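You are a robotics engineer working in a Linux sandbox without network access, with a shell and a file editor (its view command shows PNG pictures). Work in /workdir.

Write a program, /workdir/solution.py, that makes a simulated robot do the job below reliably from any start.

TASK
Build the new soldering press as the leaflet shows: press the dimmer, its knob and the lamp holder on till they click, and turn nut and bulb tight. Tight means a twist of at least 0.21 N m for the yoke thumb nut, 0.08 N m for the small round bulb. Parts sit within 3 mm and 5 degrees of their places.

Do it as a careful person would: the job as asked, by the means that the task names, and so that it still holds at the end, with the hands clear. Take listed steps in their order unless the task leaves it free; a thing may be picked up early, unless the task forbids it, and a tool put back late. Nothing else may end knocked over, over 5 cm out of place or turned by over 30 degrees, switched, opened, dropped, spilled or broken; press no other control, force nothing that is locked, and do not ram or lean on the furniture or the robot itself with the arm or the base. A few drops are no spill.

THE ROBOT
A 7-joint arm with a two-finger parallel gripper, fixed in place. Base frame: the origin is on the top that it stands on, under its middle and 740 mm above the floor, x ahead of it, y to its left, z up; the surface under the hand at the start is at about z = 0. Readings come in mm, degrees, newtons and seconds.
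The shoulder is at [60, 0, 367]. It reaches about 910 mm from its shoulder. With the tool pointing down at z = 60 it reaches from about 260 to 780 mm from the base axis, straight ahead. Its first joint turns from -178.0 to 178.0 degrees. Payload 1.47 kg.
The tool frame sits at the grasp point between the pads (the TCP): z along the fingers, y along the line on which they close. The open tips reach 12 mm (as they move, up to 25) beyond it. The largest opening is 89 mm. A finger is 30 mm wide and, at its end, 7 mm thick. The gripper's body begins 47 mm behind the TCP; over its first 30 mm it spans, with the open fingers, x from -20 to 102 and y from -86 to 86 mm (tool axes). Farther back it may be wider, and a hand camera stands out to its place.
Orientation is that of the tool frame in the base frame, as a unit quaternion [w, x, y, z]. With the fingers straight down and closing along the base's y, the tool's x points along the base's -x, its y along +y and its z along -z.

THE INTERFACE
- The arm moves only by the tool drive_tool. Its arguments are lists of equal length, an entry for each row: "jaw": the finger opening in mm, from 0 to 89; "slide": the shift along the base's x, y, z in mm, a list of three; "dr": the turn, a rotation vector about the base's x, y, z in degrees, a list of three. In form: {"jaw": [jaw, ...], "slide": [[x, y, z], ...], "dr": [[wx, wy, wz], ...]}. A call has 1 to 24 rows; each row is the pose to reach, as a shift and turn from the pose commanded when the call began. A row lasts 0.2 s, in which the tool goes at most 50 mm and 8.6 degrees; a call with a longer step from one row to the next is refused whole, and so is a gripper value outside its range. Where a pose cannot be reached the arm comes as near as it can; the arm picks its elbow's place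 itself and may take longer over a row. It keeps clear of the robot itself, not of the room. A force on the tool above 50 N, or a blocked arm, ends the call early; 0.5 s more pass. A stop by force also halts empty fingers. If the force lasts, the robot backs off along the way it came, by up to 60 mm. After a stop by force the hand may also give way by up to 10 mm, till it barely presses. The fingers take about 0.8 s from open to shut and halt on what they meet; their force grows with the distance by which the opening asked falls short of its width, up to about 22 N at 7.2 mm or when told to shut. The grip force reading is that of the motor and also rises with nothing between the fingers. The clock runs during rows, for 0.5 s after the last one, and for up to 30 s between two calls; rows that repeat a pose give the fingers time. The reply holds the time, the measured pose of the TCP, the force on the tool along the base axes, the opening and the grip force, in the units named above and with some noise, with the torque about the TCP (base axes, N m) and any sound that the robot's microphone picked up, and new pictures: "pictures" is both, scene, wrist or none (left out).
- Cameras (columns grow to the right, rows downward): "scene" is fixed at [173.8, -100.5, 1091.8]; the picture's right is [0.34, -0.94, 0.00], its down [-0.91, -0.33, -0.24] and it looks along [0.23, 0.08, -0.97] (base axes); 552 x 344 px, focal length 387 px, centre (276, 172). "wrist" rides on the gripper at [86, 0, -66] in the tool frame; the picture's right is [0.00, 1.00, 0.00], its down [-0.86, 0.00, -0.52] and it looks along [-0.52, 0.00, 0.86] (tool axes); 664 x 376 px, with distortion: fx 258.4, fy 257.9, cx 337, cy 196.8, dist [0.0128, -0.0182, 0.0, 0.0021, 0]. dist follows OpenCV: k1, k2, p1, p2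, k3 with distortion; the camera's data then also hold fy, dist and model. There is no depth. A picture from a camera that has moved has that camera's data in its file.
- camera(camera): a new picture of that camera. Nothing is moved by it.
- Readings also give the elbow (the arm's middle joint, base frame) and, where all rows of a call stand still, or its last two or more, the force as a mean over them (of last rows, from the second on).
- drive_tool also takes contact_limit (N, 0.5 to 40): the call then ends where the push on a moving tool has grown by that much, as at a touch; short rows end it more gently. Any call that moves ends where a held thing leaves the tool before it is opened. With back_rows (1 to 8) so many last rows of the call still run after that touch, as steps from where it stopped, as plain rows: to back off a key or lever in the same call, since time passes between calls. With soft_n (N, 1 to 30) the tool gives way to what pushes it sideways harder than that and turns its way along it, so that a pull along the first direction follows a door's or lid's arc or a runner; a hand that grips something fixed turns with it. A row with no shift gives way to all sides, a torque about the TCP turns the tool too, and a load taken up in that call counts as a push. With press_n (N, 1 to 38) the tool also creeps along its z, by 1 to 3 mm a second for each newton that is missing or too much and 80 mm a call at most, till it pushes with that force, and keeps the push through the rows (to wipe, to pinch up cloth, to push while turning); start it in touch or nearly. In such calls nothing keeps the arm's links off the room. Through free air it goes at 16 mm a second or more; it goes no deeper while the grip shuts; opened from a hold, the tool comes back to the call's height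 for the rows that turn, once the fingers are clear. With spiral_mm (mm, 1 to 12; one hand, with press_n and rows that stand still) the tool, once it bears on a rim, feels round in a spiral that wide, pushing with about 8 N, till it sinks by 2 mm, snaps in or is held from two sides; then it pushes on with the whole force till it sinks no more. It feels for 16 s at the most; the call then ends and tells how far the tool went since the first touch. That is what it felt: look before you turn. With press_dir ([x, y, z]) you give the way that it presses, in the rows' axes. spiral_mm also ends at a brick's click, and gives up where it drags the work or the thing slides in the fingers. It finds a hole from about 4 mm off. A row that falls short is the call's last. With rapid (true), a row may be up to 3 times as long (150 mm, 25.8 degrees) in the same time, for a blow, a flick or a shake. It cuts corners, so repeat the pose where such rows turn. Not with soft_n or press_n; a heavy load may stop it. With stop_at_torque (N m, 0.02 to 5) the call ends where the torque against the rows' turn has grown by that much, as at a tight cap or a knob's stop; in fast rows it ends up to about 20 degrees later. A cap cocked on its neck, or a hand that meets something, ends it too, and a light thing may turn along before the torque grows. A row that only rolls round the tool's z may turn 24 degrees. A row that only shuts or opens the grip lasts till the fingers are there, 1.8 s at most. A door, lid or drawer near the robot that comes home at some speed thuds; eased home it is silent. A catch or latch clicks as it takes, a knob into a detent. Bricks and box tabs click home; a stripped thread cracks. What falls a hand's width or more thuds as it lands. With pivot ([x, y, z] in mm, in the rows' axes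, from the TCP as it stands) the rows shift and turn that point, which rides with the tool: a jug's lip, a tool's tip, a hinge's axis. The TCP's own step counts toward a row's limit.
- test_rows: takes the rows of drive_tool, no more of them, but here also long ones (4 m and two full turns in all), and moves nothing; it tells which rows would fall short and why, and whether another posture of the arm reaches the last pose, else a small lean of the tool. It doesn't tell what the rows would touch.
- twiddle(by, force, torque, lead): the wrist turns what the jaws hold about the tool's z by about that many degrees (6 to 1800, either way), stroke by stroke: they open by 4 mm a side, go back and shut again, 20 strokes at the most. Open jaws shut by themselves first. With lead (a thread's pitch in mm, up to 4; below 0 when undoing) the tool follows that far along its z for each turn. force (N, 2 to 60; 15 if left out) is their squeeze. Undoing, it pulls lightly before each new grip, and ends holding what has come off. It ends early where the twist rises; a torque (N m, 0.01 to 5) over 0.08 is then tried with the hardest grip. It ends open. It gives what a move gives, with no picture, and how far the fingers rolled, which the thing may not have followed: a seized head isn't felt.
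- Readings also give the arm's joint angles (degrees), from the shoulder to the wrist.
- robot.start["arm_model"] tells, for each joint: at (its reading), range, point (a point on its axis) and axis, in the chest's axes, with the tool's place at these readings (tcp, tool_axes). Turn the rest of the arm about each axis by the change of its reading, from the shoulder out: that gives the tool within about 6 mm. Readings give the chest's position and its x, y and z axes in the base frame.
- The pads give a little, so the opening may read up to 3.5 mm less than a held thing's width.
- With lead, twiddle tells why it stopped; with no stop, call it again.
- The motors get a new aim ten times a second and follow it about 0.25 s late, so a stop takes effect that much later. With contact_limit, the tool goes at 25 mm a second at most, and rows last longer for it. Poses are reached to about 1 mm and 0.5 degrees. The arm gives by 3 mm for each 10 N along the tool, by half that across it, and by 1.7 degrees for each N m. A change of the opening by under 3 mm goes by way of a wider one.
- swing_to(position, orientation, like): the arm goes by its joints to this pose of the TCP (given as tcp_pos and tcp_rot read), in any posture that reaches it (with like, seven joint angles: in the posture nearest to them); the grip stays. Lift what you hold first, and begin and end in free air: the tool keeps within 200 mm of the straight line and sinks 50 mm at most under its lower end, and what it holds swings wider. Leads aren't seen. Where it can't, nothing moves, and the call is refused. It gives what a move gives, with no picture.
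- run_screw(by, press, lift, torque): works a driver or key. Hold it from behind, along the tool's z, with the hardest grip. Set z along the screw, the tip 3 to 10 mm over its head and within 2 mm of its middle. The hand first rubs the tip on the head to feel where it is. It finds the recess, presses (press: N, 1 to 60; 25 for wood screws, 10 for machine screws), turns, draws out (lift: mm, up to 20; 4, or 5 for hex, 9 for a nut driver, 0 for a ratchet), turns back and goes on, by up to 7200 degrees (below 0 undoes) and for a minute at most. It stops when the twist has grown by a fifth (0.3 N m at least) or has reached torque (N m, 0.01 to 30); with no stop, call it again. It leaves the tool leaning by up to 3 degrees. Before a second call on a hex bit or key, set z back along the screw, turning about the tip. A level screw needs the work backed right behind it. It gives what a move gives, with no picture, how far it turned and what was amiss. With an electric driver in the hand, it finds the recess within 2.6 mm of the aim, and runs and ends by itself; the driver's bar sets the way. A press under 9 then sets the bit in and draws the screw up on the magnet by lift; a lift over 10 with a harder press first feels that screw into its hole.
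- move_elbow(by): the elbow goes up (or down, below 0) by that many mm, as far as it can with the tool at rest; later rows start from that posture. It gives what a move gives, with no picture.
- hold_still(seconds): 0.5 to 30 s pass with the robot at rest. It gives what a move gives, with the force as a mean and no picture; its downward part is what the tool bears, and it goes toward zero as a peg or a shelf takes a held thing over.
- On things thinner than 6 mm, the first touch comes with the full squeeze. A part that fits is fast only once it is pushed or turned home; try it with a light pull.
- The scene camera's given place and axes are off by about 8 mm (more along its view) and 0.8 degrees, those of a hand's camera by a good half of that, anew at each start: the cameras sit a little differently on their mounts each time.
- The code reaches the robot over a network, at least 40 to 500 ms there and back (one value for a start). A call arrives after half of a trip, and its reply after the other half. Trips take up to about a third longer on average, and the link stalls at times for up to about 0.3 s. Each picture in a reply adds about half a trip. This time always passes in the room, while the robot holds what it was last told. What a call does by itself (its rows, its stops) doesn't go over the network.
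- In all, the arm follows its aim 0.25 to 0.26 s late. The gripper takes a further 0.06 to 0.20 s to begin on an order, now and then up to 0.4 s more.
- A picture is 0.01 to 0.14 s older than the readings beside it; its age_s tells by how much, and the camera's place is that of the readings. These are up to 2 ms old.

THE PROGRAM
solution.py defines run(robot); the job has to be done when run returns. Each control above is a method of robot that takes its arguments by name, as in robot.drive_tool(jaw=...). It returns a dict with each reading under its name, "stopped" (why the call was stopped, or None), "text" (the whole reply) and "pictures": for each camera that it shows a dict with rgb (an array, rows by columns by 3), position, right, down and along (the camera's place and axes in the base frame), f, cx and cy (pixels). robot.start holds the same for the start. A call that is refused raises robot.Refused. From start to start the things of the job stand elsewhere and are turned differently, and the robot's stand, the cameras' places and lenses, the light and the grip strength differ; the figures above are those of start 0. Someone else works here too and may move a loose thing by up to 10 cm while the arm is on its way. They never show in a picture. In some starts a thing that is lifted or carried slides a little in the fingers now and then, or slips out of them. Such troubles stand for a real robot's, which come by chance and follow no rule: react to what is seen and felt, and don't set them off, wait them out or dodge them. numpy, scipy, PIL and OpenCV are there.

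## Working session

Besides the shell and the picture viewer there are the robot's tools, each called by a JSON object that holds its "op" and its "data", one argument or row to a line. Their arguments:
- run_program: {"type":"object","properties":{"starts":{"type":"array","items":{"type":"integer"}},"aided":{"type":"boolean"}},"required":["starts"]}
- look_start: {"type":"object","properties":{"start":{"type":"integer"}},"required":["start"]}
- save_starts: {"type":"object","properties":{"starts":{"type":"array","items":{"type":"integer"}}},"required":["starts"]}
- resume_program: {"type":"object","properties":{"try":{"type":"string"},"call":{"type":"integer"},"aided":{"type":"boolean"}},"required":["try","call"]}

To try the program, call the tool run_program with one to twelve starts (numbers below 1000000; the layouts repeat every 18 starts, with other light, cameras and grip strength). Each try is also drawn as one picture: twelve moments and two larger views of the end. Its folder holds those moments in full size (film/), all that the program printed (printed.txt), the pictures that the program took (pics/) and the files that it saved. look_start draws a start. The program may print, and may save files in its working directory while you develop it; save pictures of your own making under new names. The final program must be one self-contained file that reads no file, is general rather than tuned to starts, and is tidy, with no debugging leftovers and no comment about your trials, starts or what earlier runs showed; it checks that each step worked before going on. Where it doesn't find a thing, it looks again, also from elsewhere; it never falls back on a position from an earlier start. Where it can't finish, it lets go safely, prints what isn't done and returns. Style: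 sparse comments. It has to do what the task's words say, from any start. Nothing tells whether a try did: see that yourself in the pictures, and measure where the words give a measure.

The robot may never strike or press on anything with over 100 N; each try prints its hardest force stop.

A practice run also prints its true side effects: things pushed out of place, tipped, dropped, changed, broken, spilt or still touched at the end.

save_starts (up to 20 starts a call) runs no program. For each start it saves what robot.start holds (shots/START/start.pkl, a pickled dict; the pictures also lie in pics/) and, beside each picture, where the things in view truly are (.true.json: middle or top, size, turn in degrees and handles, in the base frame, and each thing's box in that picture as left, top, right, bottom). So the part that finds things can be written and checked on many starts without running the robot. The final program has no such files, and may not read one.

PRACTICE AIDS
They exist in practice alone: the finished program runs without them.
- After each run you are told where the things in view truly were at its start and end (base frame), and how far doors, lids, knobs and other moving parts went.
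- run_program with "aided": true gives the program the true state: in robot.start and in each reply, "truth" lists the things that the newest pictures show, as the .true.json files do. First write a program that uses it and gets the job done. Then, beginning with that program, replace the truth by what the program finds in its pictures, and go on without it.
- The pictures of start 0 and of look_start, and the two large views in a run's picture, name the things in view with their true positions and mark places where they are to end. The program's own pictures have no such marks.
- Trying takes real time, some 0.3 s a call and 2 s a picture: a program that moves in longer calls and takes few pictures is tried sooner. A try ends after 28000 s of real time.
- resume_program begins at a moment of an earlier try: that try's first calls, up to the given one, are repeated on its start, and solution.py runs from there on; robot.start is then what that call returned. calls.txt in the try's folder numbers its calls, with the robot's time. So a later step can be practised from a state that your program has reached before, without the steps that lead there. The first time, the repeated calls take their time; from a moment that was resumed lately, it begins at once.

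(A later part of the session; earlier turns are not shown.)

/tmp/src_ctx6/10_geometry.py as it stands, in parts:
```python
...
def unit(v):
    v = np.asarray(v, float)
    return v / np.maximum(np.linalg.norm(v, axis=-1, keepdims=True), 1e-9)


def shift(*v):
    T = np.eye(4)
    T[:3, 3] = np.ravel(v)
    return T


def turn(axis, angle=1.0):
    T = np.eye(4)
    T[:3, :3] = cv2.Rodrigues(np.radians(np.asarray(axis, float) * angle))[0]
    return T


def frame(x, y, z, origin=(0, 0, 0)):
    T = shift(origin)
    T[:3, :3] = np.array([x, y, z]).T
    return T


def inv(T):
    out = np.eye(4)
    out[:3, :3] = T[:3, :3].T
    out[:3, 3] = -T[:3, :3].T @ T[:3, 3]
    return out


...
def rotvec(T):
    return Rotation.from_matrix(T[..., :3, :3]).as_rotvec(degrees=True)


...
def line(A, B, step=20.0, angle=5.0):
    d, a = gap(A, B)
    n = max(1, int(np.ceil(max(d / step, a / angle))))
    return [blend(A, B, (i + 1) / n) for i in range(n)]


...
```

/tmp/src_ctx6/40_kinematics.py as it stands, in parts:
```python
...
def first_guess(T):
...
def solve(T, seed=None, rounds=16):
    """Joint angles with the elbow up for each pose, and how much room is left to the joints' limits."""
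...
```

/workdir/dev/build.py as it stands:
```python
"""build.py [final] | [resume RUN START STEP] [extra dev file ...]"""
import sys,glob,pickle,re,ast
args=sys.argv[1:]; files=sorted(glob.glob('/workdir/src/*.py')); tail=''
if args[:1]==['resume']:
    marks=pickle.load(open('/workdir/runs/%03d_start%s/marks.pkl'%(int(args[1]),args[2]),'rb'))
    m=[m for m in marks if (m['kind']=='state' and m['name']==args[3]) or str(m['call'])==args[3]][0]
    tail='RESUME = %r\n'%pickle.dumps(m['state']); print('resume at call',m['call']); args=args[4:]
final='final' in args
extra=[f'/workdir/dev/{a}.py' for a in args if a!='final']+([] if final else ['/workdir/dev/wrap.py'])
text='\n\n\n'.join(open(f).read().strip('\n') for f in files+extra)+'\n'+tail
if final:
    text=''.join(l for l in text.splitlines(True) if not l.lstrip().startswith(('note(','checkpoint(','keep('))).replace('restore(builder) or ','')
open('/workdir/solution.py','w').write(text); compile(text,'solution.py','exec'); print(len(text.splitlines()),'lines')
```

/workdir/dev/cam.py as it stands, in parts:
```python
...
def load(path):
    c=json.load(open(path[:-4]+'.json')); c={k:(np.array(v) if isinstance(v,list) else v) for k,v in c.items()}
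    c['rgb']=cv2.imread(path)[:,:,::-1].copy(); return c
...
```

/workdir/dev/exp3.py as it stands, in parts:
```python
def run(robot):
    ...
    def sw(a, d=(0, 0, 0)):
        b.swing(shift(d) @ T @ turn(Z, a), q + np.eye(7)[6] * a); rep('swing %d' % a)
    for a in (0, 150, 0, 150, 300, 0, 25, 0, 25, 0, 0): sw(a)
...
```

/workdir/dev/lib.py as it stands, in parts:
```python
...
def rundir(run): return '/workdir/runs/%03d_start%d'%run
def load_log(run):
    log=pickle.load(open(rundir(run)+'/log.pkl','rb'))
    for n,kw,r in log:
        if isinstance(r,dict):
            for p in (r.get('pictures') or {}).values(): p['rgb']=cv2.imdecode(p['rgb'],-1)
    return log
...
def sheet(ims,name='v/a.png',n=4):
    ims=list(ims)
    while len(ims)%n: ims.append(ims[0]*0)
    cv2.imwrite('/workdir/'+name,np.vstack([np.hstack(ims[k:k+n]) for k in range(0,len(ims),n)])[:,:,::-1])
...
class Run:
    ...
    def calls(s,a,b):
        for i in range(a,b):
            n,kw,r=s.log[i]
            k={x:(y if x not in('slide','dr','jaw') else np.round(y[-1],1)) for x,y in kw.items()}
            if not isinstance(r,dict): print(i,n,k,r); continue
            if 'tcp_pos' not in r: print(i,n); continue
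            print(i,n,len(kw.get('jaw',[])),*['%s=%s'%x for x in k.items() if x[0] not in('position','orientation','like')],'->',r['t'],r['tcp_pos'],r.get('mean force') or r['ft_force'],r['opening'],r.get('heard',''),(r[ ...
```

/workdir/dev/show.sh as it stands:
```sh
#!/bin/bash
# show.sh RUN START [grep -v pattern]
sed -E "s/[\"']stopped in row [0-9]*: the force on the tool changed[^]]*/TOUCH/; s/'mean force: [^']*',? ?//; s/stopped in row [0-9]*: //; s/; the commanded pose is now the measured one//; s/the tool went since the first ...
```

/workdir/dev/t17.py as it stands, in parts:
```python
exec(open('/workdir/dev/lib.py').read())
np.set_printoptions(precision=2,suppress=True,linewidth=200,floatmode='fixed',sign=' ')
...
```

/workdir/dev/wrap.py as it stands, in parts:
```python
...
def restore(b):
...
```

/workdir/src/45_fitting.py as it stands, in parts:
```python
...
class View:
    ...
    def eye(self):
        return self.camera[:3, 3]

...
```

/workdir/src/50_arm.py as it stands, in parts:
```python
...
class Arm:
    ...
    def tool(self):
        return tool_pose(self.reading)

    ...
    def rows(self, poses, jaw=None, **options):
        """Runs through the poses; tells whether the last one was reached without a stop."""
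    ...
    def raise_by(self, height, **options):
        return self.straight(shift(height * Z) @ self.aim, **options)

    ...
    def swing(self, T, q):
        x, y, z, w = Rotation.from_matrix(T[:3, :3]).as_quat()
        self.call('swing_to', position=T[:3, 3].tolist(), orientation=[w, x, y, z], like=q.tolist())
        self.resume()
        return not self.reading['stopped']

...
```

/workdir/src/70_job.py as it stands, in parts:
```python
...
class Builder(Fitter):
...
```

{"op": "run_program", "data": {
  "starts": [7,12,3],
  "aided": true
}}

```text
start 7: the program ran to its end; ended at 172 s after 168 calls; force stops 0; side effects: none; picture: runs/022_start7/film.png
truly, at the start (base frame, mm): pegged anvil middle [599.0, 78.0, 19.0], turned 145.0 degrees; plug nest middle [293.0, 167.0, 6.0], turned -110.0 degrees; guide rod middle [713.0, 379.0, 103.0], turned -141.0 degrees; nylon spacer middle [635.0, 477.0, 43.0], turned -141.0 degrees; return spring middle [672.0, 430.0, 50.0], turned -141.0 degrees; guide rod middle [669.0, 344.0, 103.0], turned -141.0 degrees; nylon spacer middle [591.0, 442.0, 43.0], turned -141.0 degrees; return spring middle [629.0, 395.0, 50.0], turned -141.0 degrees; pine carriage middle [666.0, 156.0, 17.0], turned -139.0 degrees; top yoke middle [372.0, 338.0, 6.0], turned 23.0 degrees; heat guard middle [209.0, 188.0, 16.0], turned 102.0 degrees; press iron middle [738.0, 303.0, 138.0], turned -141.0 degrees; yoke thumb nut middle [341.0, 75.0, 8.0], turned -148.0 degrees; dimmer unit middle [453.0, 11.0, 16.0], turned -100.0 degrees; heat knob middle [544.0, -18.0, 9.0], turned -79.0 degrees; plug-in lamp holder middle [526.0, 49.0, 21.0], turned 131.0 degrees
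truly, at the end (base frame, mm): pegged anvil middle [599.0, 78.0, 19.0], turned 145.0 degrees; plug nest middle [293.0, 167.0, 6.0], turned -110.0 degrees; guide rod middle [713.0, 379.0, 103.0], turned -141.0 degrees; nylon spacer middle [635.0, 477.0, 43.0], turned -141.0 degrees; return spring middle [672.0, 430.0, 50.0], turned -141.0 degrees; guide rod middle [669.0, 344.0, 103.0], turned -141.0 degrees; nylon spacer middle [591.0, 442.0, 43.0], turned -141.0 degrees; return spring middle [629.0, 395.0, 50.0], turned -141.0 degrees; pine carriage middle [666.0, 156.0, 17.0], turned -139.0 degrees; top yoke middle [372.0, 338.0, 6.0], turned 23.0 degrees; heat guard middle [209.0, 188.0, 16.0], turned 102.0 degrees; press iron middle [738.0, 303.0, 138.0], turned -141.0 degrees; yoke thumb nut middle [341.0, 75.0, 8.0], turned -148.0 degrees; dimmer unit middle [453.0, 11.0, 16.0], turned -100.0 degrees; heat knob middle [544.0, -18.0, 9.0], turned -79.0 degrees; plug-in lamp holder middle [526.0, 49.0, 21.0], turned 131.0 degrees
wall 74 cpu 0 calls 169

start 12: the program ran to its end; ended at 154 s after 168 calls; force stops 0; side effects: none; picture: runs/022_start12/film.png
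truly, at the start (base frame, mm): pegged anvil middle [277.0, -183.0, 19.0], turned 61.0 degrees; plug nest middle [509.0, 103.0, 6.0], turned -14.0 degrees; guide rod middle [338.0, 152.0, 103.0], turned -36.0 degrees; nylon spacer middle [265.0, 50.0, 43.0], turned -36.0 degrees; return spring middle [300.0, 99.0, 50.0], turned -36.0 degrees; guide rod middle [384.0, 119.0, 103.0], turned -36.0 degrees; nylon spacer middle [311.0, 17.0, 43.0], turned -36.0 degrees; return spring middle [346.0, 66.0, 50.0], turned -36.0 degrees; pine carriage middle [609.0, 6.0, 17.0], turned 160.0 degrees; top yoke middle [440.0, -260.0, 6.0], turned 127.0 degrees; heat guard middle [677.0, -70.0, 16.0], turned 131.0 degrees; press iron middle [405.0, 196.0, 138.0], turned -36.0 degrees; yoke thumb nut middle [377.0, -177.0, 8.0], turned 147.0 degrees; dimmer unit middle [495.0, -377.0, 16.0], turned -116.0 degrees; heat knob middle [583.0, -245.0, 9.0], turned 30.0 degrees; plug-in lamp holder middle [634.0, -146.0, 21.0], turned -28.0 degrees
truly, at the end (base frame, mm): pegged anvil middle [277.0, -183.0, 19.0], turned 61.0 degrees; plug nest middle [509.0, 103.0, 6.0], turned -14.0 degrees; guide rod middle [338.0, 152.0, 103.0], turned -36.0 degrees; nylon spacer middle [265.0, 50.0, 43.0], turned -36.0 degrees; return spring middle [300.0, 99.0, 50.0], turned -36.0 degrees; guide rod middle [384.0, 119.0, 103.0], turned -36.0 degrees; nylon spacer middle [311.0, 17.0, 43.0], turned -36.0 degrees; return spring middle [346.0, 66.0, 50.0], turned -36.0 degrees; pine carriage middle [609.0, 6.0, 17.0], turned 160.0 degrees; top yoke middle [440.0, -260.0, 6.0], turned 127.0 degrees; heat guard middle [677.0, -70.0, 16.0], turned 131.0 degrees; press iron middle [405.0, 196.0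, 138.0], turned -36.0 degrees; yoke thumb nut middle [377.0, -177.0, 8.0], turned 147.0 degrees; dimmer unit middle [495.0, -377.0, 16.0], turned -116.0 degrees; heat knob middle [583.0, -245.0, 9.0], turned 30.0 degrees; plug-in lamp holder middle [634.0, -146.0, 21.0], turned -28.0 degrees
wall 71 cpu 0 calls 169

start 3: the program ran to its end; ended at 154 s after 168 calls; force stops 0; side effects: none; picture: runs/022_start3/film.png
truly, at the start (base frame, mm): pegged anvil middle [584.0, -294.0, 19.0], turned -29.0 degrees; plug nest middle [523.0, -407.0, 6.0], turned -47.0 degrees; guide rod middle [351.0, 120.0, 103.0], turned -45.0 degrees; nylon spacer middle [262.0, 32.0, 43.0], turned -45.0 degrees; return spring middle [305.0, 74.0, 50.0], turned -45.0 degrees; guide rod middle [390.0, 81.0, 103.0], turned -45.0 degrees; nylon spacer middle [302.0, -8.0, 43.0], turned -45.0 degrees; return spring middle [344.0, 35.0, 50.0], turned -45.0 degrees; pine carriage middle [545.0, 29.0, 17.0], turned -44.0 degrees; top yoke middle [698.0, -124.0, 6.0], turned -37.0 degrees; heat guard middle [447.0, -244.0, 16.0], turned -179.0 degrees; press iron middle [423.0, 154.0, 138.0], turned -45.0 degrees; yoke thumb nut middle [635.0, -18.0, 8.0], turned -128.0 degrees; dimmer unit middle [631.0, -259.0, 16.0], turned 47.0 degrees; heat knob middle [660.0, -211.0, 9.0], turned -35.0 degrees; plug-in lamp holder middle [552.0, -357.0, 18.0], turned -42.0 degrees
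truly, at the end (base frame, mm): pegged anvil middle [584.0, -294.0, 19.0], turned -29.0 degrees; plug nest middle [523.0, -407.0, 6.0], turned -47.0 degrees; guide rod middle [351.0, 120.0, 103.0], turned -45.0 degrees; nylon spacer middle [262.0, 32.0, 43.0], turned -45.0 degrees; return spring middle [305.0, 74.0, 50.0], turned -45.0 degrees; guide rod middle [390.0, 81.0, 103.0], turned -45.0 degrees; nylon spacer middle [302.0, -8.0, 43.0], turned -45.0 degrees; return spring middle [344.0, 35.0, 50.0], turned -45.0 degrees; pine carriage middle [545.0, 29.0, 17.0], turned -44.0 degrees; top yoke middle [698.0, -124.0, 6.0], turned -37.0 degrees; heat guard middle [447.0, -244.0, 16.0], turned -179.0 degrees; press iron middle [423.0, 154.0, 138.0], turned -45.0 degrees; yoke thumb nut middle [635.0, -18.0, 8.0], turned -128.0 degrees; dimmer unit middle [631.0, -259.0, 16.0], turned 47.0 degrees; heat knob middle [660.0, -211.0, 9.0], turned -35.0 degrees; plug-in lamp holder middle [552.0, -357.0, 18.0], turned -42.0 degrees
wall 73 cpu 0 calls 169
```

```bash
cd /workdir && cat > dev/t18.py <<'E'
exec(open('/workdir/dev/lib.py').read())
def plot(v,ys,t,k,kx):
    im=np.full((260,300,3),255,np.uint8); x=lambda a:int(15+kx*a); y=lambda b:int(190-k*b)
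    for j in range(-2,5): cv2.line(im,(0,y(j)),(300,y(j)),(215,215,215))
    for c,w in zip([(200,0,0),(0,150,0),(0,0,220),(200,0,200)],ys):
        for i in range(len(v)):
            cv2.circle(im,(x(v[i]),y(w[i])),2,c,-1)
            if i: cv2.line(im,(x(v[i-1]),y(w[i-1])),(x(v[i]),y(w[i])),c)
    cv2.putText(im,t,(5,15),0,.5,(0,0,0)); return im
ims=[]
for tags in (('x','z','tilt','far'),('xlim','roll','swing','tilt')):
  for s in (7,12,3):
    rec=pickle.load(open(rundir((22,s))+'/rec.pkl','rb'))
    for n,tag in enumerate(tags):
        r=[a for a in rec if a[0]==tag]; v=np.array([a[1] for a in r]); p=np.array([a[2] for a in r]); w=np.array([a[3] for a in r])
        ys=list(p.T)
        if tag=='tilt' and n==2: ys=list(w.T)
        if tag=='roll': ys.append(w[:,2]-v)
        ims.append(plot(v,ys,'%d %s%s'%(s,tag,' rot' if tag=='tilt' and n==2 else ''),50,270/v.max()))
sheet(ims,n=4)
E
python dev/t18.py
```

```text
(no output)
```

View /workdir/v/a.png

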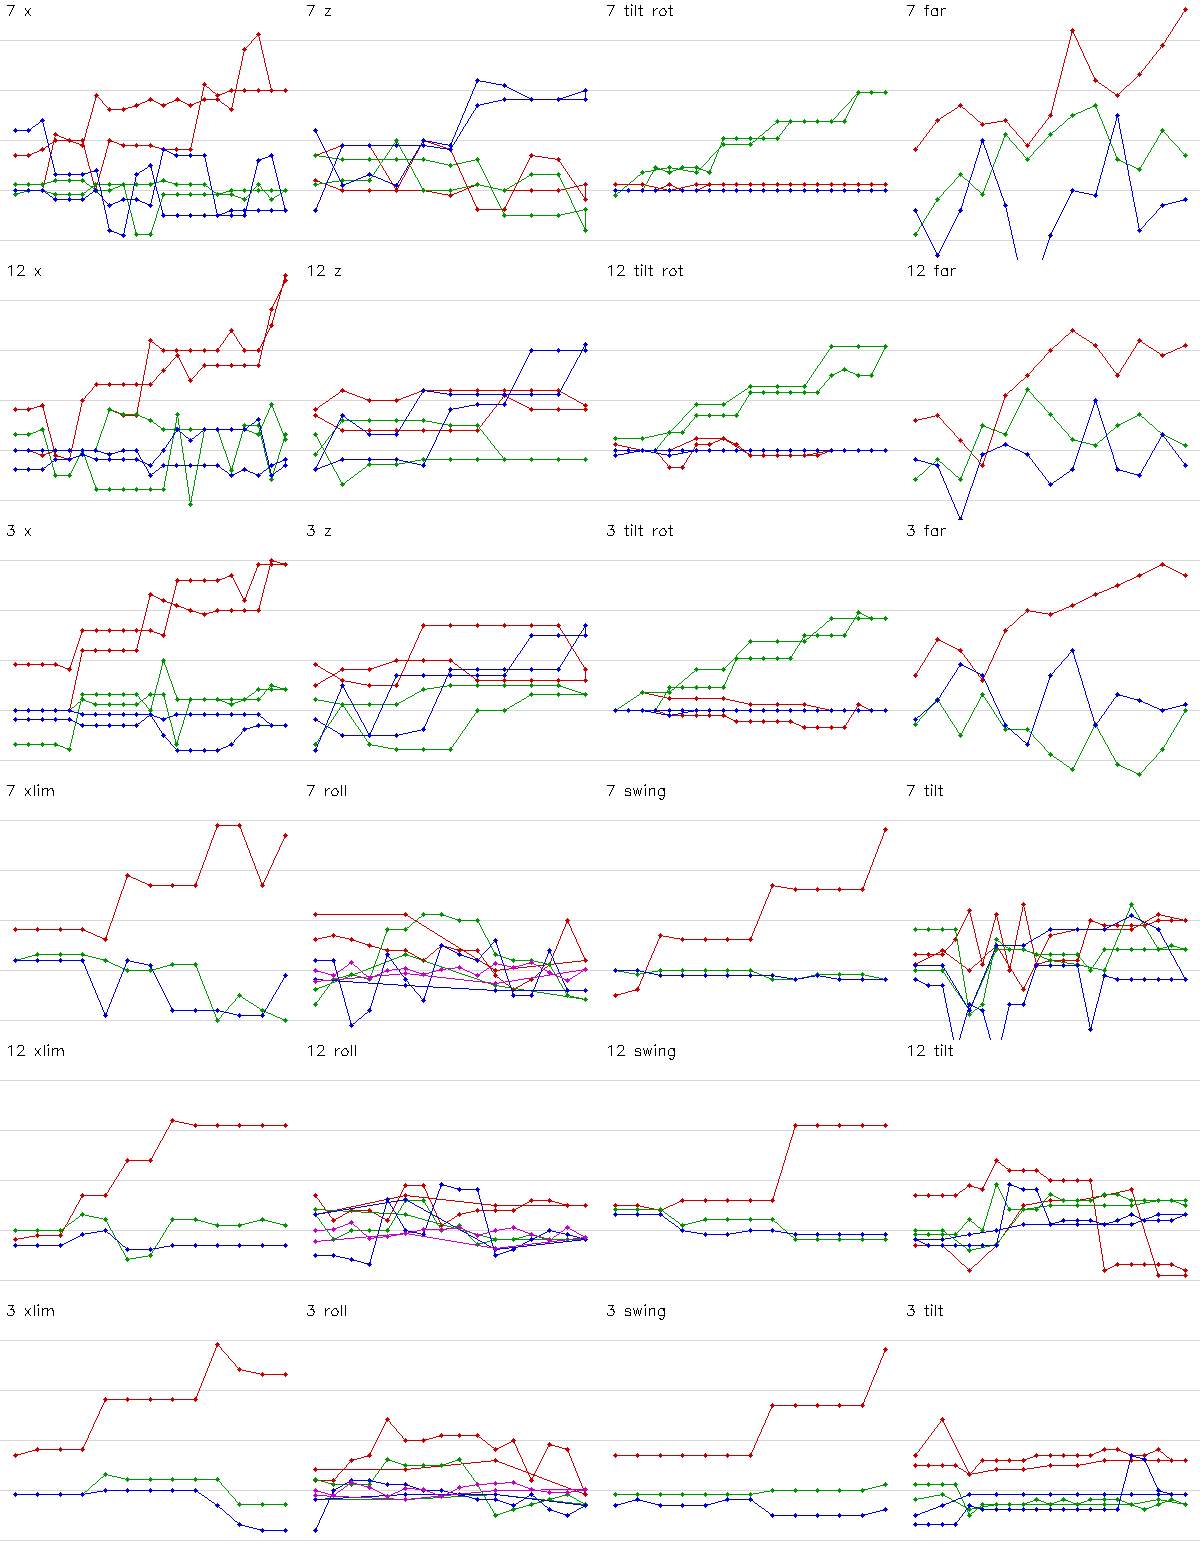

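```bash
cd /workdir && cat > dev/exp4.py <<'E'
def run(robot):
    b = Builder(robot); restore(b); rng = np.random.default_rng(1); rec = []
    b.raise_by(20)
    p = b.tool[:3, 3].copy(); p[:2] = unit(p[:2] - (60, 0)) * 480 + (60, 0); p[2] = 340
    T0 = frame(Y, X, -Z, p); T0 = T0 @ turn(Z, -first_guess(T0[None])[0, 6]); q0 = solve(T0)[0][0]
    def sw(tag, d, a=0):
        G = shift(d) @ T0 @ turn(Z, a); b.swing(G, q0 + np.eye(7)[6] * a); log(tag, G); return G
    def log(tag, G):
        rec.append((tag, b.tool[:3, 3] - G[:3, 3], rotvec(b.tool @ inv(G)), b.joints, b.reading['t']))
    r = lambda: rng.uniform(-0.6, 0.6, 3) * (1, 1, 0)
    sw('first', 0 * Z)
    for h in (2.5, 12):
        for k in range(9): d = r(); sw('up%g' % h, d + h * Z); sw('down%g' % h, d)
    for a in (8, 30, 70):
        for k in range(7): d = r(); sw('fwd%d' % a, d, a); sw('back%d' % a, d)
    for k in range(8):
        G = sw('pre', r() + 6 * Z); b.aim = G
        b.rows([shift(-1.3 * (i + 1) * Z) @ G for i in range(5)], contact_limit=3.5); log('rows down', b.aim)
    for k in range(8):
        G = sw('pre2', r(), -30); b.aim = G
        b.rows([G @ turn(Z, 10 * (i + 1)) for i in range(6)], contact_limit=30); log('rows roll', b.aim)
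    for k in range(3): b.rows([b.aim] * 2, contact_limit=30); log('still', b.aim)
    for k in range(6):
        G = sw('pre3', r(), 20 * (k % 2)); b.aim = G
        b.rows([G] * 2, 60 + 10 * (k % 2), contact_limit=30); log('jaw', G)
    _pickle.dump(rec, open('rec.pkl', 'wb'))
E
python dev/build.py exp4; cat > dev/t18.py <<'E'
exec(open('/workdir/dev/lib.py').read())
for s in sys.argv[2:]:
    rec=pickle.load(open(rundir((int(sys.argv[1]),int(s)))+'/rec.pkl','rb')); print('start',s)
    for tag in dict.fromkeys(a[0] for a in rec):
        i=[k for k,a in enumerate(rec) if a[0]==tag]; p=np.array([rec[k][1] for k in i]); w=np.array([rec[k][2] for k in i])
        ch=np.array([rec[k][1]-rec[k-1][1] for k in i]); dq=np.array([rec[k][3]-rec[k-1][3] for k in i])
        print('%-10s'%tag,'mean',p.mean(0),'sd',p.std(0),'rot',np.sqrt((w**2).mean(0)),'change rms',np.sqrt((ch**2).mean(0)),'dj1 %.1f'%np.abs(dq[:,0]).mean(),'t %.1f'%np.mean([rec[k][4]-rec[k-1][4] for k in i]))
E
```

```text
2116 lines
```

{"op": "run_program", "data": {
  "starts": [7,12],
  "aided": true
}}

```text
start 7: the program ran to its end; ended at 196 s after 127 calls; force stops 0; side effects: none; picture: runs/023_start7/film.png
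truly, at the start (base frame, mm): pegged anvil middle [599.0, 78.0, 19.0], turned 145.0 degrees; plug nest middle [293.0, 167.0, 6.0], turned -110.0 degrees; guide rod middle [713.0, 379.0, 103.0], turned -141.0 degrees; nylon spacer middle [635.0, 477.0, 43.0], turned -141.0 degrees; return spring middle [672.0, 430.0, 50.0], turned -141.0 degrees; guide rod middle [669.0, 344.0, 103.0], turned -141.0 degrees; nylon spacer middle [591.0, 442.0, 43.0], turned -141.0 degrees; return spring middle [629.0, 395.0, 50.0], turned -141.0 degrees; pine carriage middle [666.0, 156.0, 17.0], turned -139.0 degrees; top yoke middle [372.0, 338.0, 6.0], turned 23.0 degrees; heat guard middle [209.0, 188.0, 16.0], turned 102.0 degrees; press iron middle [738.0, 303.0, 138.0], turned -141.0 degrees; yoke thumb nut middle [341.0, 75.0, 8.0], turned -148.0 degrees; dimmer unit middle [453.0, 11.0, 16.0], turned -100.0 degrees; heat knob middle [544.0, -18.0, 9.0], turned -79.0 degrees; plug-in lamp holder middle [526.0, 49.0, 21.0], turned 131.0 degrees
truly, at the end (base frame, mm): pegged anvil middle [599.0, 78.0, 19.0], turned 145.0 degrees; plug nest middle [293.0, 167.0, 6.0], turned -110.0 degrees; guide rod middle [713.0, 379.0, 103.0], turned -141.0 degrees; nylon spacer middle [635.0, 477.0, 43.0], turned -141.0 degrees; return spring middle [672.0, 430.0, 50.0], turned -141.0 degrees; guide rod middle [669.0, 344.0, 103.0], turned -141.0 degrees; nylon spacer middle [591.0, 442.0, 43.0], turned -141.0 degrees; return spring middle [629.0, 395.0, 50.0], turned -141.0 degrees; pine carriage middle [666.0, 156.0, 17.0], turned -139.0 degrees; top yoke middle [372.0, 338.0, 6.0], turned 23.0 degrees; heat guard middle [209.0, 188.0, 16.0], turned 102.0 degrees; press iron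 middle [738.0, 303.0, 138.0], turned -141.0 degrees; yoke thumb nut middle [341.0, 75.0, 8.0], turned -148.0 degrees; dimmer unit middle [453.0, 11.0, 16.0], turned -100.0 degrees; heat knob middle [544.0, -18.0, 9.0], turned -79.0 degrees; plug-in lamp holder middle [526.0, 49.0, 21.0], turned 131.0 degrees
wall 83 cpu 0 calls 128

start 12: the program ran to its end; ended at 179 s after 127 calls; force stops 0; side effects: none; picture: runs/023_start12/film.png
truly, at the start (base frame, mm): pegged anvil middle [277.0, -183.0, 19.0], turned 61.0 degrees; plug nest middle [509.0, 103.0, 6.0], turned -14.0 degrees; guide rod middle [338.0, 152.0, 103.0], turned -36.0 degrees; nylon spacer middle [265.0, 50.0, 43.0], turned -36.0 degrees; return spring middle [300.0, 99.0, 50.0], turned -36.0 degrees; guide rod middle [384.0, 119.0, 103.0], turned -36.0 degrees; nylon spacer middle [311.0, 17.0, 43.0], turned -36.0 degrees; return spring middle [346.0, 66.0, 50.0], turned -36.0 degrees; pine carriage middle [609.0, 6.0, 17.0], turned 160.0 degrees; top yoke middle [440.0, -260.0, 6.0], turned 127.0 degrees; heat guard middle [677.0, -70.0, 16.0], turned 131.0 degrees; press iron middle [405.0, 196.0, 138.0], turned -36.0 degrees; yoke thumb nut middle [377.0, -177.0, 8.0], turned 147.0 degrees; dimmer unit middle [495.0, -377.0, 16.0], turned -116.0 degrees; heat knob middle [583.0, -245.0, 9.0], turned 30.0 degrees; plug-in lamp holder middle [634.0, -146.0, 21.0], turned -28.0 degrees
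truly, at the end (base frame, mm): pegged anvil middle [277.0, -183.0, 19.0], turned 61.0 degrees; plug nest middle [509.0, 103.0, 6.0], turned -14.0 degrees; guide rod middle [338.0, 152.0, 103.0], turned -36.0 degrees; nylon spacer middle [265.0, 50.0, 43.0], turned -36.0 degrees; return spring middle [300.0, 99.0, 50.0], turned -36.0 degrees; guide rod middle [384.0, 119.0, 103.0], turned -36.0 degrees; nylon spacer middle [311.0, 17.0, 43.0], turned -36.0 degrees; return spring middle [346.0, 66.0, 50.0], turned -36.0 degrees; pine carriage middle [609.0, 6.0, 17.0], turned 160.0 degrees; top yoke middle [440.0, -260.0, 6.0], turned 127.0 degrees; heat guard middle [677.0, -70.0, 16.0], turned 131.0 degrees; press iron middle [405.0, 196.0, 138.0], turned -36.0 degrees; yoke thumb nut middle [377.0, -177.0, 8.0], turned 147.0 degrees; dimmer unit middle [495.0, -377.0, 16.0], turned -116.0 degrees; heat knob middle [583.0, -245.0, 9.0], turned 30.0 degrees; plug-in lamp holder middle [634.0, -146.0, 21.0], turned -28.0 degrees
wall 79 cpu 0 calls 128
```

```bash
cd /workdir && python dev/t18.py 23 7 12
```

```text
start 7
first      mean [0.26 0.03 0.1 ] sd [0. 0. 0.] rot [0.07 0.15 0.02] change rms [0.6  0.37 0.6 ] dj1 11.5 t -190.6
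up2.5      mean [ 0.13  0.04 -0.18] sd [0.27 0.38 0.25] rot [0.06 0.13 0.09] change rms [0.36 0.37 0.32] dj1 0.1 t 1.1
down2.5    mean [-0.02 -0.07 -0.2 ] sd [0.18 0.29 0.16] rot [0.08 0.22 0.09] change rms [0.22 0.2  0.24] dj1 0.0 t 1.1
up12       mean [-0.1  -0.1  -0.14] sd [0.22 0.26 0.24] rot [0.06 0.14 0.09] change rms [0.36 0.31 0.34] dj1 0.1 t 1.1
down12     mean [ 0.02 -0.08 -0.27] sd [0.19 0.13 0.3 ] rot [0.08 0.22 0.09] change rms [0.19 0.28 0.36] dj1 0.0 t 1.1
fwd8       mean [ 0.08  0.08 -0.19] sd [0.35 0.3  0.3 ] rot [0.12 0.19 0.13] change rms [0.45 0.4  0.24] dj1 0.1 t 1.1
back8      mean [ 0.12  0.08 -0.19] sd [0.34 0.28 0.29] rot [0.19 0.18 0.14] change rms [0.31 0.12 0.41] dj1 0.2 t 1.2
fwd30      mean [-0.04 -0.12 -0.14] sd [0.18 0.3  0.27] rot [0.07 0.2  0.16] change rms [0.4  0.27 0.35] dj1 0.2 t 1.6
back30     mean [ 0.11 -0.18 -0.2 ] sd [0.26 0.2  0.34] rot [0.12 0.16 0.14] change rms [0.31 0.31 0.44] dj1 0.6 t 1.6
fwd70      mean [-0.08 -0.12 -0.14] sd [0.07 0.31 0.24] rot [0.07 0.19 0.11] change rms [0.25 0.35 0.42] dj1 0.5 t 2.3
back70     mean [-0.07  0.13 -0.21] sd [0.2  0.31 0.27] rot [0.2  0.09 0.14] change rms [0.16 0.3  0.4 ] dj1 1.2 t 2.4
pre        mean [ 0.14 -0.09  0.19] sd [0.23 0.25 0.21] rot [0.21 0.1  0.02] change rms [0.55 0.77 0.71] dj1 0.0 t 1.3
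rows down  mean [-0.25 -0.02 -0.48] sd [0.32 0.86 0.29] rot [0.29 0.14 0.02] change rms [0.58 1.01 0.78] dj1 0.0 t 1.8
pre2       mean [ 0.1  -0.18 -0.09] sd [0.35 0.2  0.33] rot [0.15 0.11 0.13] change rms [0.41 0.64 0.78] dj1 0.9 t 2.1
rows roll  mean [ 0.17 -0.09 -0.09] sd [0.48 0.29 0.68] rot [0.17 0.12 0.12] change rms [0.43 0.35 0.46] dj1 0.7 t 2.0
still      mean [ 1.21 -0.2   0.83] sd [0.   0.   0.05] rot [0.22 0.13 0.08] change rms [0.06 0.06 0.08] dj1 0.0 t 1.2
pre3       mean [-0.09  0.09 -0.28] sd [0.19 0.28 0.15] rot [0.15 0.15 0.11] change rms [0.43 0.47 0.39] dj1 0.3 t 1.4
jaw        mean [-0.14  0.09 -0.3 ] sd [0.18 0.27 0.17] rot [0.13 0.15 0.12] change rms [0.07 0.06 0.07] dj1 0.0 t 1.5
start 12
first      mean [-0.31 -0.5   0.  ] sd [0. 0. 0.] rot [0.04 0.11 0.11] change rms [0.2  0.97 0.4 ] dj1 19.7 t -174.7
up2.5      mean [ 0.17 -0.03 -0.16] sd [0.18 0.14 0.2 ] rot [0.04 0.24 0.11] change rms [0.31 0.23 0.29] dj1 0.0 t 0.9
down2.5    mean [ 0.14 -0.12 -0.03] sd [0.27 0.14 0.14] rot [0.04 0.25 0.11] change rms [0.19 0.19 0.21] dj1 0.0 t 0.9
up12       mean [0.05 0.04 0.11] sd [0.33 0.16 0.3 ] rot [0.04 0.25 0.11] change rms [0.51 0.23 0.42] dj1 0.1 t 0.9
down12     mean [-0.1   0.05 -0.03] sd [0.24 0.23 0.23] rot [0.04 0.24 0.11] change rms [0.52 0.23 0.33] dj1 0.1 t 1.0
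fwd8       mean [ 0.12  0.11 -0.2 ] sd [0.2  0.22 0.33] rot [0.07 0.11 0.09] change rms [0.44 0.35 0.36] dj1 0.2 t 1.0
back8      mean [ 0.05  0.08 -0.24] sd [0.26 0.27 0.3 ] rot [0.09 0.11 0.19] change rms [0.13 0.11 0.21] dj1 0.0 t 1.1
fwd30      mean [0.01 0.   0.04] sd [0.19 0.2  0.27] rot [0.05 0.06 0.13] change rms [0.32 0.28 0.43] dj1 0.7 t 1.5
back30     mean [-0.01  0.08 -0.14] sd [0.2  0.17 0.27] rot [0.06 0.08 0.19] change rms [0.04 0.19 0.2 ] dj1 0.0 t 1.5
fwd70      mean [-0.08 -0.09 -0.33] sd [0.21 0.27 0.19] rot [0.11 0.2  0.13] change rms [0.31 0.39 0.45] dj1 1.4 t 2.3
back70     mean [-0.05  0.04  0.01] sd [0.13 0.12 0.18] rot [0.18 0.11 0.09] change rms [0.16 0.26 0.37] dj1 0.3 t 2.2
pre        mean [ 0.1  -0.13  0.05] sd [0.31 0.25 0.17] rot [0.07 0.14 0.26] change rms [0.33 0.61 0.53] dj1 0.1 t 1.1
rows down  mean [ 0.18  0.27 -0.36] sd [0.19 0.3  0.39] rot [0.07 0.21 0.26] change rms [0.4  0.6  0.59] dj1 0.0 t 1.7
pre2       mean [ 0.07 -0.04 -0.16] sd [0.23 0.31 0.3 ] rot [0.1  0.19 0.09] change rms [0.33 0.47 0.64] dj1 0.5 t 2.0
rows roll  mean [-0.03  0.07 -0.12] sd [0.38 0.34 0.54] rot [0.16 0.12 0.15] change rms [0.4  0.52 0.5 ] dj1 1.0 t 1.9
still      mean [ 0.04 -0.5   0.7 ] sd [0.   0.05 0.  ] rot [0.16 0.03 0.02] change rms [0.23 0.24 0.  ] dj1 0.0 t 1.1
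pre3       mean [ 0.09  0.04 -0.22] sd [0.26 0.36 0.4 ] rot [0.2  0.14 0.09] change rms [0.25 0.63 0.66] dj1 0.2 t 1.3
jaw        mean [ 0.12  0.12 -0.13] sd [0.26 0.29 0.39] rot [0.23 0.11 0.1 ] change rms [0.36 0.2  0.47] dj1 0.0 t 1.4
```

```bash
cd /workdir && cat > dev/t17.py <<'E'
exec(open('/workdir/dev/lib.py').read())
def plot(x,y,t,k=130,tx=None):
    im=np.full((500,500,3),255,np.uint8)
    for j in range(-2,3): cv2.line(im,(250+k*j,0),(250+k*j,500),(200,200,200)); cv2.line(im,(0,250+k*j),(500,250+k*j),(200,200,200))
    for i,(a,b) in enumerate(zip(x+np.random.uniform(-.04,.04,len(x)),y+np.random.uniform(-.04,.04,len(x)))):
        cv2.circle(im,(int(250+k*a),int(250-k*b)),3,(0,0,200),-1)
        if tx is not None: cv2.line(im,(int(250+k*a),int(250-k*b)),(int(250+k*tx[i,0]),int(250-k*tx[i,1])),(250,150,150))
    cv2.putText(im,t,(5,15),0,.5,(0,0,0)); return im
ims=[]
for s in (7,12):
    L=pickle.load(open(rundir((23,s))+'/log.pkl','rb'))
    S=[(kw['position'],r['tcp_pos']) for n,kw,r in L if n=='swing_to']; C,P=np.array(S).transpose(1,0,2); c=C[0]
    ims.append(plot(*(P-c).T[:2],'swing %d'%s,tx=C-c))
    D=np.array([r['tcp_pos'] for n,kw,r in L[3:] if n=='drive_tool' and len(kw['jaw'])>3]); ims.append(plot(*(D-c).T[:2],'rows %d'%s))
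    print(s,c,sorted(set(np.round(P[:,2]-c[2],1))))
sheet(ims,n=2)
E
python dev/t17.py
```

```text
7 [428.84 307.17 340.  ] [np.float64(-0.7), np.float64(-0.6), np.float64(-0.5), np.float64(-0.4), np.float64(-0.3), np.float64(-0.2), np.float64(-0.1), np.float64(0.0), np.float64(0.1), np.float64(0.2), np.float64(0.3), np.float64(0.4), np.float64(2.1), np.float64(2.2), np.float64(2.3), np.float64(2.4), np.float64(2.7), np.float64(2.8), np.float64(5.9), np.float64(6.0), np.float64(6.2), np.float64(6.3), np.float64(6.4), np.float64(6.5), np.float64(11.3), np.float64(11.8), np.float64(11.9), np.float64(12.0), np.float64(12.1), np.float64(12.2)]
12 [ 446.01 -285.3   340.  ] [np.float64(-0.7), np.float64(-0.6), np.float64(-0.5), np.float64(-0.4), np.float64(-0.3), np.float64(-0.2), np.float64(-0.1), np.float64(0.0), np.float64(0.1), np.float64(0.2), np.float64(0.3), np.float64(0.4), np.float64(0.5), np.float64(2.1), np.float64(2.2), np.float64(2.3), np.float64(2.4), np.float64(2.8), np.float64(5.9), np.float64(6.0), np.float64(6.1), np.float64(6.2), np.float64(6.4), np.float64(11.7), np.float64(11.8), np.float64(12.0), np.float64(12.1), np.float64(12.5), np.float64(12.7)]
```

View /workdir/v/a.png

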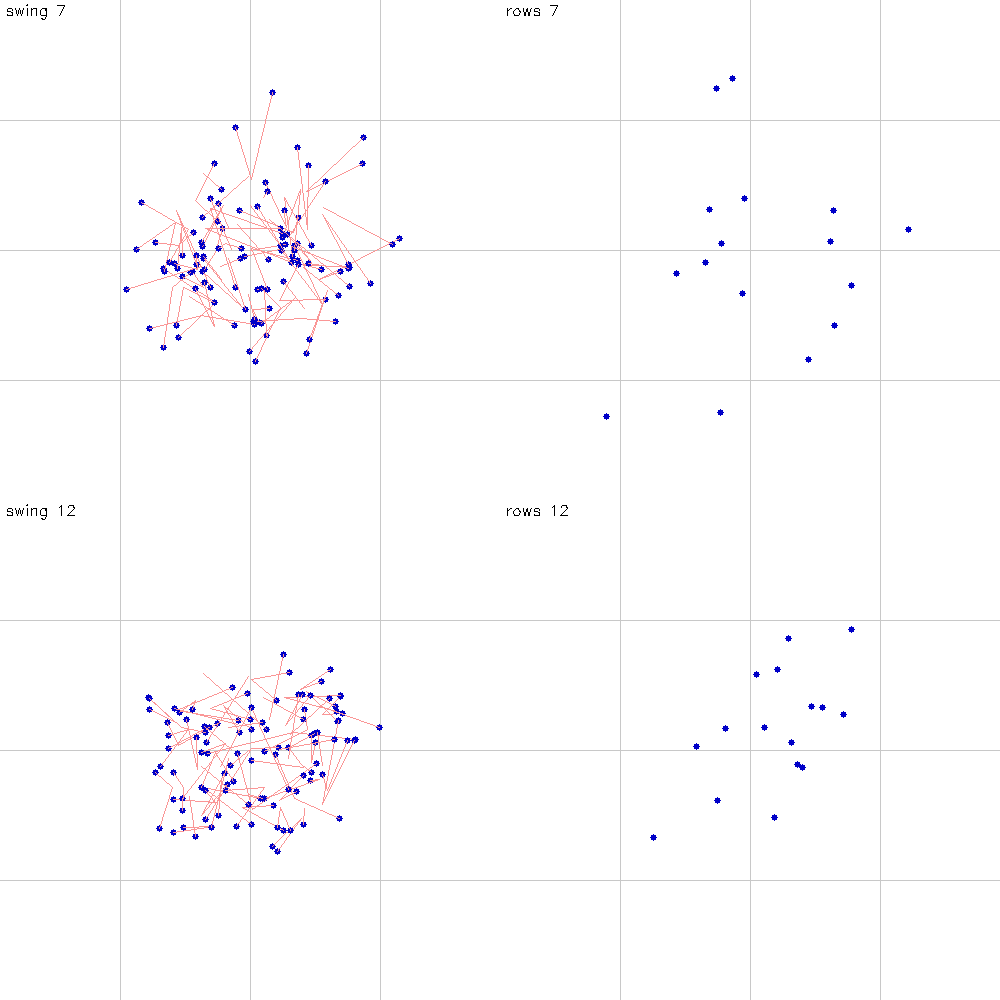

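```bash
cd /workdir && bash dev/show.sh 21 7 'XXX' 130 | awk '/===== bulb/{f=1} f' | head -75; echo; bash dev/show.sh 21 14 'XXX' 130 | awk '/===== holder/{f=1} f' | head -60
```

```text
248/411s ===== bulb
257/424s close bulb 2 score 0.97 support 0.68 n 168 (2.9 3.2) [1.0 -0.2]
257/424s plan bulb slant 0 hold 4.0 take 0.0 ahead 0.1  [0.0 0.0 61.8]
263/439s before bulb score 0.60 support 0.48 n 86 (0.3 0.8) (0.4 0.6)
274/454s closed 44.4 44.6 24.7 [-0.4 0.2 1.7]
275/454s held bulb 0.39 [-0.4 -0.0 -0.2]
280/464s refit base 0.73 n 336 [0.1 0.9 -0.1] [-0.0 0.1 -0.1]
280/464s in hand bulb n 94 0.28 [-0.2 -0.0 -0.2] 0.0 0.28 [-0.1 -0.0 -0.3] 0.0 0.28 [-0.3 0.0 -0.3] -2.1 
280/464s held bulb 0.28 [-0.1 -0.0 -0.3]
280/464s refit holder 0.61 n 118 [-0.5 -0.5 0.1] [0.2 0.0 -0.0]
284/472s   at [0.1 -1.0 16.1] F [-0.4 0.3 -0.4] touch
286/474s   at [0.3 -2.6 14.6] F [-1.1 1.1 -0.5] touch
288/477s   at [-0.7 -0.2 17.4] F [0.0 0.3 -0.3] touch
290/480s   at [0.0 0.5 17.5] F [-0.1 -0.6 0.1] touch
292/483s   at [0.5 -0.0 17.3] F [0.2 -0.1 1.0] touch
294/486s   at [0.4 -0.5 16.4] F [-0.3 0.3 -0.3] touch
296/489s   at [1.0 0.5 18.1] F [0.0 0.5 1.5] touch
298/492s   at [-0.6 0.8 18.1] F [0.4 0.6 0.6] touch
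300/495s   at [-1.3 0.1 17.7] F [-0.3 0.6 0.2] touch
302/498s   at [0.7 -0.9 16.2] F [0.1 -0.1 1.1] touch
304/501s   at [0.8 -1.2 15.9] F [0.4 0.6 0.2] touch
306/504s   at [-0.1 -0.9 16.2] F [0.2 0.9 1.7] touch
308/507s   at [1.0 0.4 17.8] F [-0.3 0.3 0.6] touch
310/510s   at [1.8 -0.7 17.3] F [0.8 1.0 1.1] touch
316/519s refit base 0.73 n 502 [-0.3 -0.6 0.1] [-0.0 -0.0 0.2]
316/519s in hand bulb n 94 0.31 [-0.1 0.0 -0.0] 0.0 0.32 [-0.1 0.0 0.0] 0.0 0.32 [-0.1 0.0 0.2] 6.1 
316/519s held bulb 0.32 [-0.1 0.0 0.0]
316/519s refit holder 0.60 n 120 [0.8 -0.3 0.1] [-0.1 0.0 0.0]
319/525s   at [0.1 -0.8 17.3] F [-0.3 -0.5 0.6] touch
321/528s   at [-0.6 -0.1 17.4] F [0.0 -0.5 0.6] touch
323/531s   at [1.1 1.2 15.4] F [-0.6 -0.5 0.3] touch
325/534s   at [1.0 0.7 15.7] F [-0.2 -0.8 -0.6] touch
327/537s   at [-0.1 1.2 16.2] F [0.1 0.1 -0.2] touch
329/540s   at [0.2 0.1 16.7] F [-0.5 -0.7 0.0] touch
331/543s   at [0.5 -0.7 16.7] F [0.2 -0.5 0.7] touch
333/546s   at [-0.9 0.5 17.7] F [0.3 0.4 -0.3] touch
335/549s   at [0.1 -1.5 17.7] F [0.0 -1.1 0.6] touch
337/552s   at [1.1 -1.5 17.3] F [-0.5 0.1 0.7] touch
339/555s   at [-0.7 0.8 17.1] F [0.1 -0.5 0.8] touch
341/559s   at [1.3 0.4 15.5] F [0.3 -2.8 2.0] touch
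343/561s   at [-0.2 1.4 16.5] F [-0.6 -0.8 0.8] touch
345/564s   at [-1.3 -0.7 18.5] F [-0.5 -0.1 0.9] touch
347/568s   at [-0.6 0.8 17.1] F [-0.4 -0.4 1.4] touch
349/571s   at [-0.5 1.0 17.1] F [-0.4 -0.4 0.5] touch
351/574s   at [-1.5 1.7 18.7] F [0.1 -0.6 0.8] touch
353/577s   at [0.8 0.7 15.5] F [-1.3 -2.4 2.1] touch
355/579s   at [-0.1 1.1 16.4] F [-1.3 -0.4 1.8] touch
357/582s   at [1.2 -0.5 16.3] F [1.0 -1.6 0.7] touch
359/585s   at [-0.1 1.0 16.7] F [-0.6 -0.3 0.6] touch
361/588s   at [-1.1 -0.3 17.9] F [-1.1 -0.5 1.3] touch
363/591s   at [0.2 -0.5 17.0] F [-0.4 0.3 0.8] touch
365/594s   at [-1.0 -0.1 17.6] F [-0.5 -0.4 0.9] touch
371/603s refit base 0.74 n 332 [0.0 0.5 -0.1] [-0.0 0.1 -0.1]
371/603s in hand bulb n 95 0.30 [-0.0 -0.1 -0.0] -0.0 0.30 [-0.1 -0.1 -0.1] -0.1 0.31 [-0.2 -0.1 0.0] -2.0 
371/603s held bulb 0.30 [-0.1 -0.1 -0.1]
371/603s refit holder 0.57 n 121 [-0.7 0.2 0.1] [0.1 -0.0 -0.0]
375/610s   at [0.9 -1.6 15.1] F [0.5 1.2 0.4] touch
377/612s   at [0.3 -2.0 12.0] F [0.1 3.0 0.4] 
384/621s seated? bulb score 1.00 support 0.69 n 160 [-0.6 -0.2 7.2] tilt 1.4
396/637s   settled [0.2 -0.1 0.3] axis [-0.2 -0.0 63.8] stroke 100
397/639s    jaw 45.9 45.4 0.0 side 0.11 [0.1 0.1 0.0]
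398/641s    jaw 44.6 46.4 0.8 side 0.06 [0.0 0.1 0.1]
399/643s    jaw 43.3 44.1 0.9 side -0.31 [-0.3 -0.2 0.2]
400/644s HEARD pop in drive_tool
400/644s    jaw 42.0 44.5 5.8 side -1.04 [-0.1 -1.1 0.3]
402/648s press again holder slant 40
407/656s before holder score 0.78 support 0.53 n 95 (0.9 0.8) (0.9 0.8)
410/662s closed 35.8 36 24.8 [0.1 -0.2 0.1]
411/664s HEARD snap in drive_tool
411/664s press 3 [-0.8 -0.6 3.3] snaps 5 pops 2
418/676s HEARD pop in drive_tool
bulb: the fingers met something at the bulb
419/678s ===== bulb
426/687s close bulb 2 score 0.90 support 0.66 n 172 (0.8 0.5) [1.0 50.4]
426/687s press again holder slant 40

291/417s ===== holder
300/431s close holder 2 score 0.56 support 0.34 n 211 (0.6 1.2) [0.0 17.3]
310/443s found holder 0.89
316/452s close holder 2 score 0.88 support 0.62 n 211 (0.3 0.7) [0.0 18.2]
316/452s plan holder slant 70 hold 3.7 take 2.1 ahead 4.9  [0.0 -22.2 34.6]
322/463s before holder score 1.12 support 0.75 n 151 (0.8 0.3) (0.2 0.2)
327/471s closed 35.5 36 27.1 [0.2 0.0 0.1]
328/471s held holder 0.52 [-0.0 0.0 -0.4]
holder: the holder cannot be seated with this grasp
333/477s in hand holder n 142 0.63 [0.2 -0.1 0.2] -0.0 0.63 [0.1 -0.1 0.3] -0.1 0.63 [0.2 -0.1 0.2] -0.2 
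333/477s held holder 0.63 [0.1 -0.1 0.3]
337/484s ===== holder
343/492s close holder 2 score 0.88 support 0.58 n 265 (1.5 0.3) [0.0 18.3]
343/492s plan holder slant 50 hold 1.3 take 1.6 ahead 3.0  [0.0 -15.8 39.7]
348/498s before holder score 1.00 support 0.75 n 145 (0.7 0.4) (0.2 0.4)
352/504s closed 35.7 36 27.4 [0.2 0.1 0.2]
353/504s held holder 0.47 [0.3 0.0 0.0]
359/514s refit base 0.75 n 531 [-0.5 -0.2 -0.1] [-0.0 -0.1 -0.1]
359/514s in hand holder n 90 0.73 [-0.1 0.2 -0.3] 0.1 0.75 [0.2 0.2 -0.6] 0.1 0.74 [0.2 0.2 -0.4] 0.7 
359/514s held holder 0.75 [0.2 0.2 -0.6]
365/522s   at [-0.9 0.8 11.5] F [-0.1 0.0 0.1] touch
367/526s   at [0.2 0.2 2.7] F [0.7 -0.9 0.9] touch
369/529s HEARD snap in drive_tool
369/529s   at [0.7 -0.1 1.5] F [2.5 -2.0 -1.8] touch
370/531s press 3 [1.8 -2.5 2.6] snaps 3 pops 0
377/540s seated? holder score 0.79 support 0.58 n 296 [1.6 -0.0 0.7] tilt 1.7
377/540s ===== bulb
384/549s close bulb 2 score 1.11 support 0.75 n 170 (0.7 0.5) [1.0 -0.0]
384/549s plan bulb slant 0 hold 4.0 take 0.0 ahead 0.0  [0.0 0.0 61.8]
390/556s before bulb score 0.66 support 0.65 n 86 (1.8 0.7) (0.4 0.3)
398/567s closed 45.1 44.6 28.3 [-0.1 0.1 0.2]
399/567s held bulb 0.49 [-0.2 0.1 0.1]
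404/573s refit base 0.74 n 387 [0.4 0.2 -0.0] [0.1 0.0 0.1]
404/573s in hand bulb n 98 0.36 [0.0 -0.2 0.0] -0.1 0.36 [-0.1 -0.2 0.2] -0.1 0.36 [0.0 -0.2 0.0] -0.3 
404/573s held bulb 0.36 [-0.1 -0.2 0.2]
404/573s refit holder 0.54 n 117 [-0.4 -0.1 0.3] [0.1 -0.3 -0.0]
406/577s   at [-0.3 0.1 9.3] F [-0.2 0.5 0.1] 
415/592s seated? bulb score 0.90 support 0.62 n 159 [-0.1 0.4 7.3] tilt 1.2
423/605s   settled [-0.2 0.1 1.2] axis [-0.3 0.3 63.8] stroke 100
424/607s    jaw 45.9 46.5 0.1 side -0.01 [0.1 0.0 0.0]
425/608s    jaw 44.6 44.9 0.0 side 0.07 [-0.0 -0.1 0.1]
426/610s    jaw 43.3 44.6 2.6 side 0.13 [0.0 -0.1 0.2]
427/614s HEARD pop in swing_to
429/616s turned twist -0.025 2.8 side -0.15 [0.1 -0.1 -0.1] [-0.3 -0.0 1.7]
431/620s press again holder slant 40
436/626s before holder score 0.70 support 0.45 n 106 (1.4 0.9) (1.4 0.9)
446/638s closed 35.8 36 28.6 [-0.3 -0.4 0.3]
447/640s press 3 [-1.5 0.5 3.3] snaps 3 pops 1
448/642s HEARD snap in drive_tool
448/642s press 5 [-2.5 0.2 4.6] snaps 4 pops 1
466/664s   settled [-0.0 0.1 0.1] axis [-0.8 0.1 62.7] stroke 100
467/666s    jaw 37.3 43.8 26.4 side 0.05 [-0.0 -0.0 0.4]
470/672s turned twist -0.005 27.1 side -0.80 [0.6 -0.6 -3.1] [-0.2 -0.1 -0.5]
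474/679s   settled [-0.3 -0.0 -0.1] axis [-0.8 0.2 62.7] stroke 100
475/681s    jaw 37.3 44.5 26.3 side 0.13 [-0.1 -0.1 0.4]
478/687s turned twist -0.005 26.9 side -1.15 [1.0 -0.7 -0.0] [-0.2 -0.1 -0.6]
483/695s   settled [-0.3 0.0 -0.0] axis [0.5 -0.6 62.7] stroke 100
484/697s    jaw 37.3 43.9 27.4 side -0.91 [-0.2 1.0 1.2]
485/700s HEARD pop in swing_to
487/702s turned twist 0.020 26.9 side 1.74 [-2.2 -0.6 0.6] [-0.9 -0.2 0.8]
```

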